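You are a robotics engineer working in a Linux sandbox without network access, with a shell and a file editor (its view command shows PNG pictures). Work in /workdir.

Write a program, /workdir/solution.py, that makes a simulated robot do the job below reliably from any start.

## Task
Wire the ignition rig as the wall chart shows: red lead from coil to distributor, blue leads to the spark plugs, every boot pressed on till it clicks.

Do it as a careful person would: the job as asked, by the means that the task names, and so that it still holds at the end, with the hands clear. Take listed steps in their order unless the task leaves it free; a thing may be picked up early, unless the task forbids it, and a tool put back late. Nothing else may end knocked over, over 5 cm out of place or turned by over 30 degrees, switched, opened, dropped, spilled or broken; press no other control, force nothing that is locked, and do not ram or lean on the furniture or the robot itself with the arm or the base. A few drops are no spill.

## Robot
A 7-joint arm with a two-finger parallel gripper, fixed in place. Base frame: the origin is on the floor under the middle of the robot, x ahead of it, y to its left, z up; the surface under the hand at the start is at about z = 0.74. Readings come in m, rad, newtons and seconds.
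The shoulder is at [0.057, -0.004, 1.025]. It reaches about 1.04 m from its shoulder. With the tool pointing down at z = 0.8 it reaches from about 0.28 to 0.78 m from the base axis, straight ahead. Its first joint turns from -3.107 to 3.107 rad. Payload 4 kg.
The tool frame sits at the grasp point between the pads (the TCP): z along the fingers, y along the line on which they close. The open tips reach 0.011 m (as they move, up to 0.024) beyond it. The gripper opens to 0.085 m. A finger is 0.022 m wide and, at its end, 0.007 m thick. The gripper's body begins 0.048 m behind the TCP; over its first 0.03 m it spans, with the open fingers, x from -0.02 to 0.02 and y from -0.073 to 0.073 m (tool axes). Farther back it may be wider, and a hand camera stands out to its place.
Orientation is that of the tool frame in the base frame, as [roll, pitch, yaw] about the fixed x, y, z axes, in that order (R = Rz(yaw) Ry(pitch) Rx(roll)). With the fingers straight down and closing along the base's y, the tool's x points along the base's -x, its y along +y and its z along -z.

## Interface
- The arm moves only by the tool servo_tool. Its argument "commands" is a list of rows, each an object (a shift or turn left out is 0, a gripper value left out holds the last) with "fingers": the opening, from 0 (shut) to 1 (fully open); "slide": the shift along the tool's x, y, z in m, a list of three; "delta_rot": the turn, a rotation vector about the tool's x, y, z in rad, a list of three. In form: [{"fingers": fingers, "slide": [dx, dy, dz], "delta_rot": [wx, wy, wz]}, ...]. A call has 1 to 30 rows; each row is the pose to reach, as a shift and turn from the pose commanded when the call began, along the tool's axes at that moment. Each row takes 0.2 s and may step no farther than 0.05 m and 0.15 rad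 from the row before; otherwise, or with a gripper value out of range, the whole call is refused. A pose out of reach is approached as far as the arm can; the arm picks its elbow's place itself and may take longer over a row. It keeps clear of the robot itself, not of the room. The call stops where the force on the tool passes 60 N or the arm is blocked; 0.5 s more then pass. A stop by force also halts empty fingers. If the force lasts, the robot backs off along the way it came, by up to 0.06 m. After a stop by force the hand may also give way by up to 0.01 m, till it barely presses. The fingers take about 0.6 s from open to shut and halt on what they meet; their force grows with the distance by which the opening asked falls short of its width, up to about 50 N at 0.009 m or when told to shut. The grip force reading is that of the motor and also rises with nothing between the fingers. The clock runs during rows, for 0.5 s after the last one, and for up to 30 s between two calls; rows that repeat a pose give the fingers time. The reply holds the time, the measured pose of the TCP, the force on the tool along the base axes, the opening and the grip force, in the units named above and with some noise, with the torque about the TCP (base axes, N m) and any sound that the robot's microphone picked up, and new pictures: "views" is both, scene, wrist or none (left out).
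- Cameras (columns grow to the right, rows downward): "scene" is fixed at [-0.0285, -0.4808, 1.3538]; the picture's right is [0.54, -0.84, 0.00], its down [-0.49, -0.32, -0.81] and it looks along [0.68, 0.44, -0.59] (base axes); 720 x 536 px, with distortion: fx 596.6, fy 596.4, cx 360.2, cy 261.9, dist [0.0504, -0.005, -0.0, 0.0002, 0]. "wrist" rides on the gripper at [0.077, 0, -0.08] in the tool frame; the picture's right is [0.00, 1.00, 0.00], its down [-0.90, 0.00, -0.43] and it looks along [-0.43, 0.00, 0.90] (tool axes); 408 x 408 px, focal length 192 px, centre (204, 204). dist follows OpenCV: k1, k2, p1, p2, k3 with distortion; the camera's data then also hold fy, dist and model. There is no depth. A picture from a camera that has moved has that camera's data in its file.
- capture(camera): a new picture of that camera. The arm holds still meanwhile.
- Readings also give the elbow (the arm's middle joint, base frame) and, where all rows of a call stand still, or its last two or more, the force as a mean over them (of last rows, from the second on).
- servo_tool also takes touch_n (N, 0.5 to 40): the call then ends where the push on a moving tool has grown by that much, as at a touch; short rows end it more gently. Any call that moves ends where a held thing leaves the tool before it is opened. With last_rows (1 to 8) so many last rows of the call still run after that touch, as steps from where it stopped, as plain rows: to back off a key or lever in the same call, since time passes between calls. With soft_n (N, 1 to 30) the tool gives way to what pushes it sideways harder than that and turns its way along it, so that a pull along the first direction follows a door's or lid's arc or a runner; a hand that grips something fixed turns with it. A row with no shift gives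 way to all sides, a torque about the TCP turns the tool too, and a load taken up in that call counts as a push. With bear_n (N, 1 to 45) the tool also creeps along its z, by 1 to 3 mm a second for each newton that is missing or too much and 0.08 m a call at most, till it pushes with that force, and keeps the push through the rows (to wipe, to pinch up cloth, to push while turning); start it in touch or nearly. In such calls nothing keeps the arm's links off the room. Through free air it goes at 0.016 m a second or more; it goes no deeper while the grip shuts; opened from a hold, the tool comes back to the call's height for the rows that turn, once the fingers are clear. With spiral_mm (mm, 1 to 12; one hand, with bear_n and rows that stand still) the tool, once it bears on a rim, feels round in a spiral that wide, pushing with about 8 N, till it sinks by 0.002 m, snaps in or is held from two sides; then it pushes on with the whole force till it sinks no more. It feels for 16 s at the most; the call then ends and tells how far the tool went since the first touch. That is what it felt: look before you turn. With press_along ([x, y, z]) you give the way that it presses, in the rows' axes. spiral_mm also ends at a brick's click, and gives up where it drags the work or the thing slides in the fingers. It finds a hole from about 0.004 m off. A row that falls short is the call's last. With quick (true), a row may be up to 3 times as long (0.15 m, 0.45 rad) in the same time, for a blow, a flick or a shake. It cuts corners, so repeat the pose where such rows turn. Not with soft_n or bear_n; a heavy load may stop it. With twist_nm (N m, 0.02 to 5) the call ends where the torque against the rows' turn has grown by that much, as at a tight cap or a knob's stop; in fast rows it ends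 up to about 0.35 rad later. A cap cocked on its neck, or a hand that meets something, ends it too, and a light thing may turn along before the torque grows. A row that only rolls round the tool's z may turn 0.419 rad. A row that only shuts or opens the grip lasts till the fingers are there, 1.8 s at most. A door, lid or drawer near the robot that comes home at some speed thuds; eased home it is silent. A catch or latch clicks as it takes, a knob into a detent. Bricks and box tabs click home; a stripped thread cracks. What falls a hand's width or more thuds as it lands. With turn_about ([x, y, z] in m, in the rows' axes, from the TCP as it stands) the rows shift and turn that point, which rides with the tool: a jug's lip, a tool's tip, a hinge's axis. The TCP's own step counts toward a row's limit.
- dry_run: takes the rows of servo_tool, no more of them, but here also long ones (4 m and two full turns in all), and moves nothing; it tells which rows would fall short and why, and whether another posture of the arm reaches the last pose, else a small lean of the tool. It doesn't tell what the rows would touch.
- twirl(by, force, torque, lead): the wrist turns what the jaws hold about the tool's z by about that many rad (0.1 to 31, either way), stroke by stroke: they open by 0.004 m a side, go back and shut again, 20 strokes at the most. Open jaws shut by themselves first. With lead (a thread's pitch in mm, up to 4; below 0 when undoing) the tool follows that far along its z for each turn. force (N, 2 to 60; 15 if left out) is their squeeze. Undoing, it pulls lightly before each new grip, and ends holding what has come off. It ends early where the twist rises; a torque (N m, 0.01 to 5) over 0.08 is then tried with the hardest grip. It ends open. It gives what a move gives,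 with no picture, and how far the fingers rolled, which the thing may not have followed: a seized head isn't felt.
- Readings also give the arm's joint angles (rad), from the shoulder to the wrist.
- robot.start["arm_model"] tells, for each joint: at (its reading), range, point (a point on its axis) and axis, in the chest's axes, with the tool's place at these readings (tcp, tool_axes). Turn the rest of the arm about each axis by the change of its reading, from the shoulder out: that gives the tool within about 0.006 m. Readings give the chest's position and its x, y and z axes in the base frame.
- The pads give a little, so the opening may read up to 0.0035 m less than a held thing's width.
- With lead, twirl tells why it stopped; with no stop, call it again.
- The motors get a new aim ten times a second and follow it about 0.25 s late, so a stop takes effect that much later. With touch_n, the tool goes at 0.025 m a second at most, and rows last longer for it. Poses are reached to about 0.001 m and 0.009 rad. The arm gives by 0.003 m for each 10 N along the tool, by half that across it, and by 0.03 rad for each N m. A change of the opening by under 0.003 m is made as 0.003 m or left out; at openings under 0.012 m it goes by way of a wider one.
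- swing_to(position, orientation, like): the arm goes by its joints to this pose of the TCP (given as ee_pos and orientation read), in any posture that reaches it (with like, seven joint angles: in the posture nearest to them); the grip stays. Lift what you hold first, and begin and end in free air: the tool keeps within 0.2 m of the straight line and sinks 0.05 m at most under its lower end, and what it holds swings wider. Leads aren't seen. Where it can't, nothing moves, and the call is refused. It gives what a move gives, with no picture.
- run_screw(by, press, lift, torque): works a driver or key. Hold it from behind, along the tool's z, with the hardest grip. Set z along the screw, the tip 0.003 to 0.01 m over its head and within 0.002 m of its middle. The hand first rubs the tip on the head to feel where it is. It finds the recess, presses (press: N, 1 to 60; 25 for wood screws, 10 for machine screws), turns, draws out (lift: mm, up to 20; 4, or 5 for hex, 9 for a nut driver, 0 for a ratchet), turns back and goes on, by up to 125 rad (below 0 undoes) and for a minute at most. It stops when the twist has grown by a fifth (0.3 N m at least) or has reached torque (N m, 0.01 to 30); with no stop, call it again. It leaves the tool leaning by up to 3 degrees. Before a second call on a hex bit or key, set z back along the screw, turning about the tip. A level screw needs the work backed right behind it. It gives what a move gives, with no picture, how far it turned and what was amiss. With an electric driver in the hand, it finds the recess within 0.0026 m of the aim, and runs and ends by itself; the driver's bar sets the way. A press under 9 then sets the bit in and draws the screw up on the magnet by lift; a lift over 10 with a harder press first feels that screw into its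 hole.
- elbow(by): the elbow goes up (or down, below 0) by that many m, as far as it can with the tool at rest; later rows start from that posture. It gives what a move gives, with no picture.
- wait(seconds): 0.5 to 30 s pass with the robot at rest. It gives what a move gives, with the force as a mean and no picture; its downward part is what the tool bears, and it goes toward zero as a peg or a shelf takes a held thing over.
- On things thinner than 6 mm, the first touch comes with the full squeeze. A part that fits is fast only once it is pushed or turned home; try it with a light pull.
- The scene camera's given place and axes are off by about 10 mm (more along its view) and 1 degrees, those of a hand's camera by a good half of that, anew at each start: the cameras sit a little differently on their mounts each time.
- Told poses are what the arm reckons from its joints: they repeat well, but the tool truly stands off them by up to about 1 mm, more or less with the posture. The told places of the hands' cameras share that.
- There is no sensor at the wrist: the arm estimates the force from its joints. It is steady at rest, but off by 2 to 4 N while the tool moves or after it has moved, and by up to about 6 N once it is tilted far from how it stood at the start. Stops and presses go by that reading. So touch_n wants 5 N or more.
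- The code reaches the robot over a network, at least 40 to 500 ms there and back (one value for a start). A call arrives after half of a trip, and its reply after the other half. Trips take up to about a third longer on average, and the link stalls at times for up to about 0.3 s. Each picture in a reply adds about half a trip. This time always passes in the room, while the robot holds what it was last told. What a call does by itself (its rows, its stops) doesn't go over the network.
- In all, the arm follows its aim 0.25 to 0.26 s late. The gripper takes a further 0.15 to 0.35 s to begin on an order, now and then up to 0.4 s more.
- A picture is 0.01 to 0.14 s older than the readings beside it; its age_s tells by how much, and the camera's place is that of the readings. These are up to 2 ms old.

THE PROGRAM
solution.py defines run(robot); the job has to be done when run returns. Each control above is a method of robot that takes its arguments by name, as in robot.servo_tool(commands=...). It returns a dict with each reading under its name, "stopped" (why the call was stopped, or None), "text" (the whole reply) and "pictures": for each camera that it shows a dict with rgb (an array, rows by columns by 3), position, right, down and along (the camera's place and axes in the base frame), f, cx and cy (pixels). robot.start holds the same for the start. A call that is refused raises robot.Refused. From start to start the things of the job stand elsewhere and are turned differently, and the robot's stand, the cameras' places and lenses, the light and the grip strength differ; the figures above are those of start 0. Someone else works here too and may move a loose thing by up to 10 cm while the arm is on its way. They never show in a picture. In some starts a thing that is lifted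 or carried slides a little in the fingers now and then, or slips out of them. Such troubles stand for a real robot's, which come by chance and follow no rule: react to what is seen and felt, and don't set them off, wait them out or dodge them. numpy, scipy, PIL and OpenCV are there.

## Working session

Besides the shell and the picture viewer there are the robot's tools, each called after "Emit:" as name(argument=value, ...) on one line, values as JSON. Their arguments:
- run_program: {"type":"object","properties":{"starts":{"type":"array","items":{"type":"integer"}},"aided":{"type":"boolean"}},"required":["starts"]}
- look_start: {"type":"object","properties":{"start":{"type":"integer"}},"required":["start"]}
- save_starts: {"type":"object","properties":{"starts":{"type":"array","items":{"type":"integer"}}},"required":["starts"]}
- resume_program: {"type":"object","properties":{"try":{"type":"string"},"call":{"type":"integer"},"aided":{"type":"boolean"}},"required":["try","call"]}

Start 0 reads:
time_s: 0.0
ee_pos: [0.4933, 0.0208, 1.0521]
orientation: [-3.141, 0.0, 3.141]
contact_force: [0.0, 0.0, 0.0]
moment: [0.0, 0.0, 0.0]
finger_gap: 0.0852
gripper_force: 0.1
joint angles: [-0.634, 0.517, -1.11, 1.449, 0.461, 1.459, 2.669]
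elbow: [0.218, -0.1269, 1.394]
chest position: [-0.0001, 0.0, 1.0247]
chest axes: [[1.0, 0.0004, 0.0], [-0.0004, 1.0, 0.0], [0.0, 0.0, 1.0]]
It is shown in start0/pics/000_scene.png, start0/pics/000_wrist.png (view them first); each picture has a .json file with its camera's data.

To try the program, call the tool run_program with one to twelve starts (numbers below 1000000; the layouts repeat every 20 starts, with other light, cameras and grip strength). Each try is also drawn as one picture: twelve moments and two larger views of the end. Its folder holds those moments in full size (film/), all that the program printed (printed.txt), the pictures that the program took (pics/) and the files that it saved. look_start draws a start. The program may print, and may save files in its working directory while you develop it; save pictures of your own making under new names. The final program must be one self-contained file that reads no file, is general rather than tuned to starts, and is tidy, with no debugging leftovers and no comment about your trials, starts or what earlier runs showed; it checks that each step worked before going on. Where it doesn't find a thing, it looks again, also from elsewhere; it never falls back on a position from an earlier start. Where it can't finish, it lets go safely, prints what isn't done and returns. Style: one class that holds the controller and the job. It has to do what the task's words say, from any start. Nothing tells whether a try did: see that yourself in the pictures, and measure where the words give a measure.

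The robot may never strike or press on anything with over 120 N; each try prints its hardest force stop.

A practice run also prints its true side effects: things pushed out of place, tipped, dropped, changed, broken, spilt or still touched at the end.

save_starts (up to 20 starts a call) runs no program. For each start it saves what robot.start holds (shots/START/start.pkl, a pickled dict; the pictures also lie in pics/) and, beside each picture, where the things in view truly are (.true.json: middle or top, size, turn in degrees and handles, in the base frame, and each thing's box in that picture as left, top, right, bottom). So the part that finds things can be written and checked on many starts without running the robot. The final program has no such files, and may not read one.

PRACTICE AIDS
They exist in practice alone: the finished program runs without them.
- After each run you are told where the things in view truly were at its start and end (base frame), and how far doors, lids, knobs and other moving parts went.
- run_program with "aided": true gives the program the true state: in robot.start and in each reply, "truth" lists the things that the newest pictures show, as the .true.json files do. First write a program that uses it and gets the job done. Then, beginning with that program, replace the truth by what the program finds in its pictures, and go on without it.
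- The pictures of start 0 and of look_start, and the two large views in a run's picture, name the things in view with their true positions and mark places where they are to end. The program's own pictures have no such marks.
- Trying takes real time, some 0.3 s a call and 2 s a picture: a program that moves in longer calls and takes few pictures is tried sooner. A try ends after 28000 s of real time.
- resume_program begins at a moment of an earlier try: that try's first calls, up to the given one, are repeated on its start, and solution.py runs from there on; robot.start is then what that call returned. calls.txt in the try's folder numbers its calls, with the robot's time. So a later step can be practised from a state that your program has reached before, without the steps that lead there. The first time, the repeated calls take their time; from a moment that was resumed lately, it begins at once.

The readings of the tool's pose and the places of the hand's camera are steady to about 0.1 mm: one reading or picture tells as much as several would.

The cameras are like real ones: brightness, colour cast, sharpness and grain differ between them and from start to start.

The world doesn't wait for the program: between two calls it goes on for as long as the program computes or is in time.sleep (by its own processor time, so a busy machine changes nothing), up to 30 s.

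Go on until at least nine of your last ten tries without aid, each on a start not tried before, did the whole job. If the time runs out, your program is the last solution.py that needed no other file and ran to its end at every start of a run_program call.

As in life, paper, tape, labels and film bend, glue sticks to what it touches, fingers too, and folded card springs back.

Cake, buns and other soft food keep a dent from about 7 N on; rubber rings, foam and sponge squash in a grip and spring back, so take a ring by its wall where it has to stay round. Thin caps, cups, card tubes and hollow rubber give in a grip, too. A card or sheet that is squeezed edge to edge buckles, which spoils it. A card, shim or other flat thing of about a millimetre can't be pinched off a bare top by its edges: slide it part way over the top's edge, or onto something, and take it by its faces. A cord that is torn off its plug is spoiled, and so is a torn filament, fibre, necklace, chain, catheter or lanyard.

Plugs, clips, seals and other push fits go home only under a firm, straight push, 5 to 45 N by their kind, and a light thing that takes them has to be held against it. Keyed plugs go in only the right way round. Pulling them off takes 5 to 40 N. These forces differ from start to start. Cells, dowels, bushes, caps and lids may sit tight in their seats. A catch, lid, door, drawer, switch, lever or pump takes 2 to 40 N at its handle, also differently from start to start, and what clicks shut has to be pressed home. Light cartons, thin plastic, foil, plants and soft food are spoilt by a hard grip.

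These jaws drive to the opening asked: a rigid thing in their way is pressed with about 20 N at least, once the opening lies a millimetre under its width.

```bash
cd /workdir; ls -laR . | head -50; cat start0/pics/*.json; nproc; free -g; python3 -c "import cv2, numpy, scipy; print(cv2.__version__, numpy.__version__, scipy.__version__)"; pip list 2>/dev/null
```

```text
.:
total 16
drwxr-xr-x  4 agent agent 4096 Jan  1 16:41 .
drwxr-xr-x 22 root  root  4096 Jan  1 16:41 ..
drwxr-xr-x  2 agent agent 4096 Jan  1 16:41 pics
drwxr-xr-x  3 agent agent 4096 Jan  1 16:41 start0

./pics:
total 8
drwxr-xr-x 2 agent agent 4096 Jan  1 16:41 .
drwxr-xr-x 4 agent agent 4096 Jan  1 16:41 ..

./start0:
total 12
drwxr-xr-x 3 agent agent 4096 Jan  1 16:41 .
drwxr-xr-x 4 agent agent 4096 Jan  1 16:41 ..
drwxr-xr-x 2 agent agent 4096 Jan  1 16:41 pics

./start0/pics:
total 820
drwxr-xr-x 2 agent agent   4096 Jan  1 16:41 .
drwxr-xr-x 3 agent agent   4096 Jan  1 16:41 ..
-rw-r--r-- 1 agent agent    273 Jan  1  1970 000_scene.json
-rw-r--r-- 1 agent agent 526432 Jan  1  1970 000_scene.png
-rw-r--r-- 1 agent agent    192 Jan  1  1970 000_wrist.json
-rw-r--r-- 1 agent agent 294390 Jan  1  1970 000_wrist.png
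{"position": [-0.0285, -0.4808, 1.3538], "right": [0.5378, -0.8431, 0.0], "down": [-0.4943, -0.3154, -0.81], "along": [0.6829, 0.4357, -0.5864], "f": 596.6, "cx": 360.2, "cy": 261.9, "fy": 596.4, "dist": [0.0504, -0.005, -0.0, 0.0002, 0], "model": "radial", "age_s": 0.105}{"position": [0.4168, 0.0205, 1.1318], "right": [-0.0005, 1.0, 0.0], "down": [0.9027, 0.0004, 0.4303], "along": [0.4303, 0.0002, -0.9027], "f": 191.9, "cx": 204.0, "cy": 204.0, "age_s": 0.021}2
               total        used        free      shared  buff/cache   available
Mem:               3           0           3           0           0           3
Swap:              0           0           0
4.12.0 2.3.5 1.16.1
```

View /workdir/start0/pics/000_scene.png

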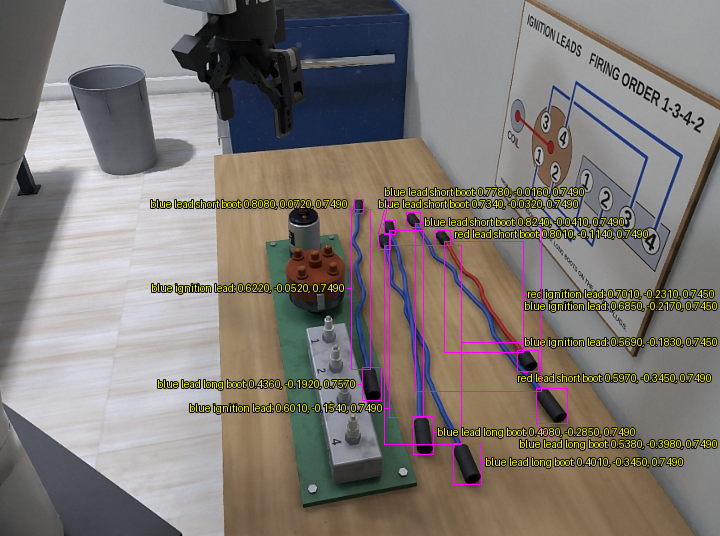

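View /workdir/start0/pics/000_wrist.png

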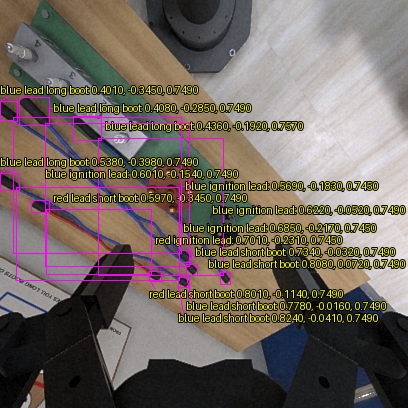

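Emit:
save_starts(starts=[0,1,2,3,4,5,6,7,8,9,10,11,12,13,14,15,16,17,18,19])

```text
shots/0: start.pkl, pics/000_scene.true.json, pics/000_wrist.true.json
shots/1: start.pkl, pics/000_scene.true.json, pics/000_wrist.true.json
shots/2: start.pkl, pics/000_scene.true.json, pics/000_wrist.true.json
shots/3: start.pkl, pics/000_scene.true.json, pics/000_wrist.true.json
shots/4: start.pkl, pics/000_scene.true.json, pics/000_wrist.true.json
shots/5: start.pkl, pics/000_scene.true.json, pics/000_wrist.true.json
shots/6: start.pkl, pics/000_scene.true.json, pics/000_wrist.true.json
shots/7: start.pkl, pics/000_scene.true.json, pics/000_wrist.true.json
shots/8: start.pkl, pics/000_scene.true.json, pics/000_wrist.true.json
shots/9: start.pkl, pics/000_scene.true.json, pics/000_wrist.true.json
shots/10: start.pkl, pics/000_scene.true.json, pics/000_wrist.true.json
shots/11: start.pkl, pics/000_scene.true.json, pics/000_wrist.true.json
shots/12: start.pkl, pics/000_scene.true.json, pics/000_wrist.true.json
shots/13: start.pkl, pics/000_scene.true.json, pics/000_wrist.true.json
shots/14: start.pkl, pics/000_scene.true.json, pics/000_wrist.true.json
shots/15: start.pkl, pics/000_scene.true.json, pics/000_wrist.true.json
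shots/16: start.pkl, pics/000_scene.true.json, pics/000_wrist.true.json
shots/17: start.pkl, pics/000_scene.true.json, pics/000_wrist.true.json
shots/18: start.pkl, pics/000_scene.true.json, pics/000_wrist.true.json
shots/19: start.pkl, pics/000_scene.true.json, pics/000_wrist.true.json
```

```bash
cd /workdir; ls -R shots/0; cat shots/0/pics/000_scene.true.json; echo; cat shots/0/pics/000_wrist.true.json; python3 -c "
import pickle
d=pickle.load(open('shots/0/start.pkl','rb'))
for k,v in d.items():
    if k=='pictures':
        for c,p in v.items(): print(c,{a:(b if a!='rgb' else b.shape) for a,b in p.items()})
    else: print(k,v)
"
python3 -c "
from PIL import Image
for g in range(5):
    M=Image.new('RGB',(1440,1072))
    for i in range(4):
        im=Image.open(f'shots/{g*4+i}/pics/000_scene.png'); print(im.size)
        M.paste(im,((i%2)*720,(i//2)*536))
    M.save(f'/tmp/m{g}.png')
"
```

```text
shots/0:
pics
start.pkl

shots/0/pics:
000_scene.json
000_scene.png
000_scene.true.json
000_wrist.json
000_wrist.png
000_wrist.true.json
{"time_s": 0.0, "things": [{"name": "red ignition lead", "centre": [0.701, -0.231, 0.745], "corners": [[0.793, -0.124, 0.749], [0.793, -0.124, 0.749], [0.606, -0.335, 0.749], [0.606, -0.335, 0.749]], "top_z": 0.749, "box": [444, 241, 523, 352]}, {"name": "red lead short boot", "centre": [0.801, -0.114, 0.749], "size": [0.019, 0.019, 0.028], "yaw": -42.0, "tilt": 90, "foot_top_z": [0.736, 0.761], "box": [435, 230, 450, 245]}, {"name": "red lead short boot", "centre": [0.597, -0.345, 0.749], "size": [0.019, 0.019, 0.028], "yaw": -42.0, "tilt": 90, "foot_top_z": [0.736, 0.761], "box": [517, 350, 538, 371]}, {"name": "blue ignition lead", "centre": [0.622, -0.052, 0.749], "corners": [[0.797, 0.065, 0.749], [0.453, -0.178, 0.757], [0.453, -0.178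, 0.757], [0.797, 0.065, 0.749]], "top_z": 0.757, "box": [351, 209, 370, 369]}, {"name": "blue lead short boot", "centre": [0.808, 0.072, 0.749], "size": [0.019, 0.019, 0.028], "yaw": -60.0, "tilt": 90, "foot_top_z": [0.736, 0.761], "box": [354, 199, 363, 213]}, {"name": "blue lead long boot", "centre": [0.436, -0.192, 0.757], "size": [0.019, 0.019, 0.046], "yaw": -49.0, "tilt": 90, "foot_top_z": [0.744, 0.769], "box": [362, 367, 381, 400]}, {"name": "blue ignition lead", "centre": [0.569, -0.183, 0.745], "corners": [[0.724, -0.041, 0.749], [0.724, -0.041, 0.749], [0.417, -0.329, 0.749], [0.417, -0.329, 0.749]], "top_z": 0.749, "box": [384, 245, 461, 444]}, {"name": "blue lead short boot", "centre": [0.734, -0.032, 0.749], "size": [0.019, 0.019, 0.028], "yaw": -50.0, "tilt": 90, "foot_top_z": [0.736, 0.761], "box": [378, 233, 390, 249]}, {"name": "blue lead long boot", "centre": [0.401, -0.345, 0.749], "size": [0.019, 0.019, 0.046], "yaw": -44.0, "tilt": 90, "foot_top_z": [0.736, 0.761], "box": [453, 443, 481, 484]}, {"name": "blue ignition lead", "centre": [0.601, -0.154, 0.749], "corners": [[0.767, -0.024, 0.749], [0.426, -0.272, 0.749], [0.426, -0.272, 0.749], [0.767, -0.024, 0.749]], "top_z": 0.757, "box": [389, 230, 423, 417]}, {"name": "blue lead short boot", "centre": [0.778, -0.016, 0.749], "size": [0.019, 0.019, 0.028], "yaw": -52.0, "tilt": 90, "foot_top_z": [0.736, 0.761], "box": [384, 220, 395, 234]}, {"name": "blue lead long boot", "centre": [0.408, -0.285, 0.749], "size": [0.019, 0.019, 0.046], "yaw": 124.0, "tilt": 92, "foot_top_z": [0.736, 0.762], "box": [413, 416, 433, 454]}, {"name": "blue ignition lead", "centre": [0.685, -0.217, 0.745], "corners": [[0.816, -0.051, 0.749], [0.816, -0.051, 0.749], [0.552, -0.381, 0.749], [0.552, -0.381, 0.749]], "top_z":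 0.749, "box": [415, 223, 541, 391]}, {"name": "blue lead short boot", "centre": [0.824, -0.041, 0.749], "size": [0.019, 0.019, 0.028], "yaw": -39.0, "tilt": 90, "foot_top_z": [0.736, 0.761], "box": [406, 212, 420, 227]}, {"name": "blue lead long boot", "centre": [0.538, -0.398, 0.749], "size": [0.019, 0.019, 0.046], "yaw": -39.0, "tilt": 90, "foot_top_z": [0.736, 0.761], "box": [536, 388, 567, 423]}]}
{"time_s": 0.0, "things": [{"name": "red ignition lead", "centre": [0.701, -0.231, 0.745], "corners": [[0.793, -0.124, 0.749], [0.793, -0.124, 0.749], [0.606, -0.335, 0.749], [0.606, -0.335, 0.749]], "top_z": 0.749, "box": [46, 209, 151, 274]}, {"name": "red lead short boot", "centre": [0.801, -0.114, 0.749], "size": [0.019, 0.019, 0.028], "yaw": -42.0, "tilt": 90, "foot_top_z": [0.736, 0.761], "box": [149, 271, 161, 281]}, {"name": "red lead short boot", "centre": [0.597, -0.345, 0.749], "size": [0.019, 0.019, 0.028], "yaw": -42.0, "tilt": 90, "foot_top_z": [0.736, 0.761], "box": [31, 200, 49, 212]}, {"name": "blue ignition lead", "centre": [0.622, -0.052, 0.749], "corners": [[0.797, 0.065, 0.749], [0.453, -0.178, 0.757], [0.453, -0.178, 0.757], [0.797, 0.065, 0.749]], "top_z": 0.757, "box": [98, 138, 223, 275]}, {"name": "blue lead short boot", "centre": [0.808, 0.072, 0.749], "size": [0.019, 0.019, 0.028], "yaw": -60.0, "tilt": 90, "foot_top_z": [0.736, 0.761], "box": [220, 272, 230, 284]}, {"name": "blue lead long boot", "centre": [0.436, -0.192, 0.757], "size": [0.019, 0.019, 0.046], "yaw": -49.0, "tilt": 90, "foot_top_z": [0.744, 0.769], "box": [73, 116, 101, 140]}, {"name": "blue ignition lead", "centre": [0.569, -0.183, 0.745], "corners": [[0.724, -0.041, 0.749], [0.724, -0.041, 0.749], [0.417, -0.329, 0.749], [0.417, -0.329, 0.749]], "top_z": 0.749, "box": [13, 117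, 181, 253]}, {"name": "blue lead short boot", "centre": [0.734, -0.032, 0.749], "size": [0.019, 0.019, 0.028], "yaw": -50.0, "tilt": 90, "foot_top_z": [0.736, 0.761], "box": [179, 250, 191, 262]}, {"name": "blue lead long boot", "centre": [0.401, -0.345, 0.749], "size": [0.019, 0.019, 0.046], "yaw": -44.0, "tilt": 90, "foot_top_z": [0.736, 0.761], "box": [0, 101, 17, 121]}, {"name": "blue ignition lead", "centre": [0.601, -0.154, 0.749], "corners": [[0.767, -0.024, 0.749], [0.426, -0.272, 0.749], [0.426, -0.272, 0.749], [0.767, -0.024, 0.749]], "top_z": 0.757, "box": [45, 123, 189, 266]}, {"name": "blue lead short boot", "centre": [0.778, -0.016, 0.749], "size": [0.019, 0.019, 0.028], "yaw": -52.0, "tilt": 90, "foot_top_z": [0.736, 0.761], "box": [186, 264, 197, 275]}, {"name": "blue lead long boot", "centre": [0.408, -0.285, 0.749], "size": [0.019, 0.019, 0.046], "yaw": 124.0, "tilt": 92, "foot_top_z": [0.736, 0.762], "box": [19, 97, 49, 125]}, {"name": "blue ignition lead", "centre": [0.685, -0.217, 0.745], "corners": [[0.816, -0.051, 0.749], [0.816, -0.051, 0.749], [0.552, -0.381, 0.749], [0.552, -0.381, 0.749]], "top_z": 0.749, "box": [16, 187, 179, 280]}, {"name": "blue lead short boot", "centre": [0.824, -0.041, 0.749], "size": [0.019, 0.019, 0.028], "yaw": -39.0, "tilt": 90, "foot_top_z": [0.736, 0.761], "box": [178, 277, 189, 287]}, {"name": "blue lead long boot", "centre": [0.538, -0.398, 0.749], "size": [0.019, 0.019, 0.046], "yaw": -39.0, "tilt": 90, "foot_top_z": [0.736, 0.761], "box": [0, 173, 19, 190]}]}stopped None
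text time_s: 0.0
ee_pos: [0.4933, 0.0208, 1.0521]
orientation: [-3.141, 0.0, 3.141]
contact_force: [0.0, 0.0, 0.0]
moment: [0.0, 0.0, 0.0]
finger_gap: 0.0852
gripper_force: 0.1
joint angles: [-0.634, 0.517, -1.11, 1.449, 0.461, 1.459, 2.669]
elbow: [0.218, -0.1269, 1.394]
chest position: [-0.0001, 0.0, 1.0247]
chest axes: [[1.0, 0.0004, 0.0], [-0.0004, 1.0, 0.0], [0.0, 0.0, 1.0]]
time_s 0.0
ee_pos [0.4933, 0.0208, 1.0521]
orientation [-3.141, 0.0, 3.141]
contact_force [0.0, 0.0, 0.0]
moment [0.0, 0.0, 0.0]
finger_gap 0.0852
gripper_force 0.1
joint angles [-0.634, 0.517, -1.11, 1.449, 0.461, 1.459, 2.669]
elbow [0.218, -0.1269, 1.394]
chest position [-0.0001, 0.0, 1.0247]
chest axes [[1.0, 0.0004, 0.0], [-0.0004, 1.0, 0.0], [0.0, 0.0, 1.0]]
scene {'position': array([-0.0285, -0.4808,  1.3538]), 'right': array([ 0.5378, -0.8431,  0.    ]), 'down': array([-0.4943, -0.3154, -0.81  ]), 'along': array([ 0.6829,  0.4357, -0.5864]), 'f': 596.6, 'cx': 360.2, 'cy': 261.9, 'fy': 596.4, 'dist': array([ 0.0504, -0.005 , -0.    ,  0.0002,  0.    ]), 'model': 'radial', 'age_s': 0.105, 'rgb': (536, 720, 3)}
wrist {'position': array([0.4168, 0.0205, 1.1318]), 'right': array([-5.e-04,  1.e+00,  0.e+00]), 'down': array([9.027e-01, 4.000e-04, 4.303e-01]), 'along': array([ 4.303e-01,  2.000e-04, -9.027e-01]), 'f': 191.9, 'cx': 204.0, 'cy': 204.0, 'age_s': 0.021, 'rgb': (408, 408, 3)}
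arm_model {'at': [-0.63443, 0.51592, -1.1102, 1.44862, 0.46077, 1.45944, 2.66808], 'range': [[-3.05433, 3.05433], [-2.19911, 2.19911], [-3.05433, 3.05433], [0.03491, 2.53073], [-3.05433, 3.05433], [-2.04204, 2.04204], [-3.05433, 3.05433]], 'point': [[0.06, 0.0, -0.1284], [0.0568, -0.0043, 0.0], [0.1366, -0.071, 0.183], [0.2179, -0.1273, 0.3688], [0.3999, -0.0276, 0.3484], [0.4935, 0.0205, 0.3366], [0.4934, 0.0207, 0.1691]], 'axis': [[0.0, 0.0, 1.0], [0.5927, 0.8054, 0.0], [-0.3973, 0.2924, -0.8699], [-0.3642, 0.8198, 0.4419], [-0.8845, -0.453, 0.1116], [-0.4559, 0.8901, 0.0], [0.0004, 0.0002, 1.0]], 'slides': [False, False, False, False, False, False, False], 'tcp': [0.4933, 0.0206, 0.0271], 'tool_axes': [[-1.0, 0.0001, 0.0004], [0.0001, 1.0, -0.0002], [-0.0004, -0.0002, -1.0]]}
(720, 536)
(720, 536)
(720, 536)
(720, 536)
(720, 536)
(720, 536)
(720, 536)
(720, 536)
(720, 536)
(720, 536)
(720, 536)
(720, 536)
(720, 536)
(720, 536)
(720, 536)
(720, 536)
(720, 536)
(720, 536)
(720, 536)
(720, 536)
```

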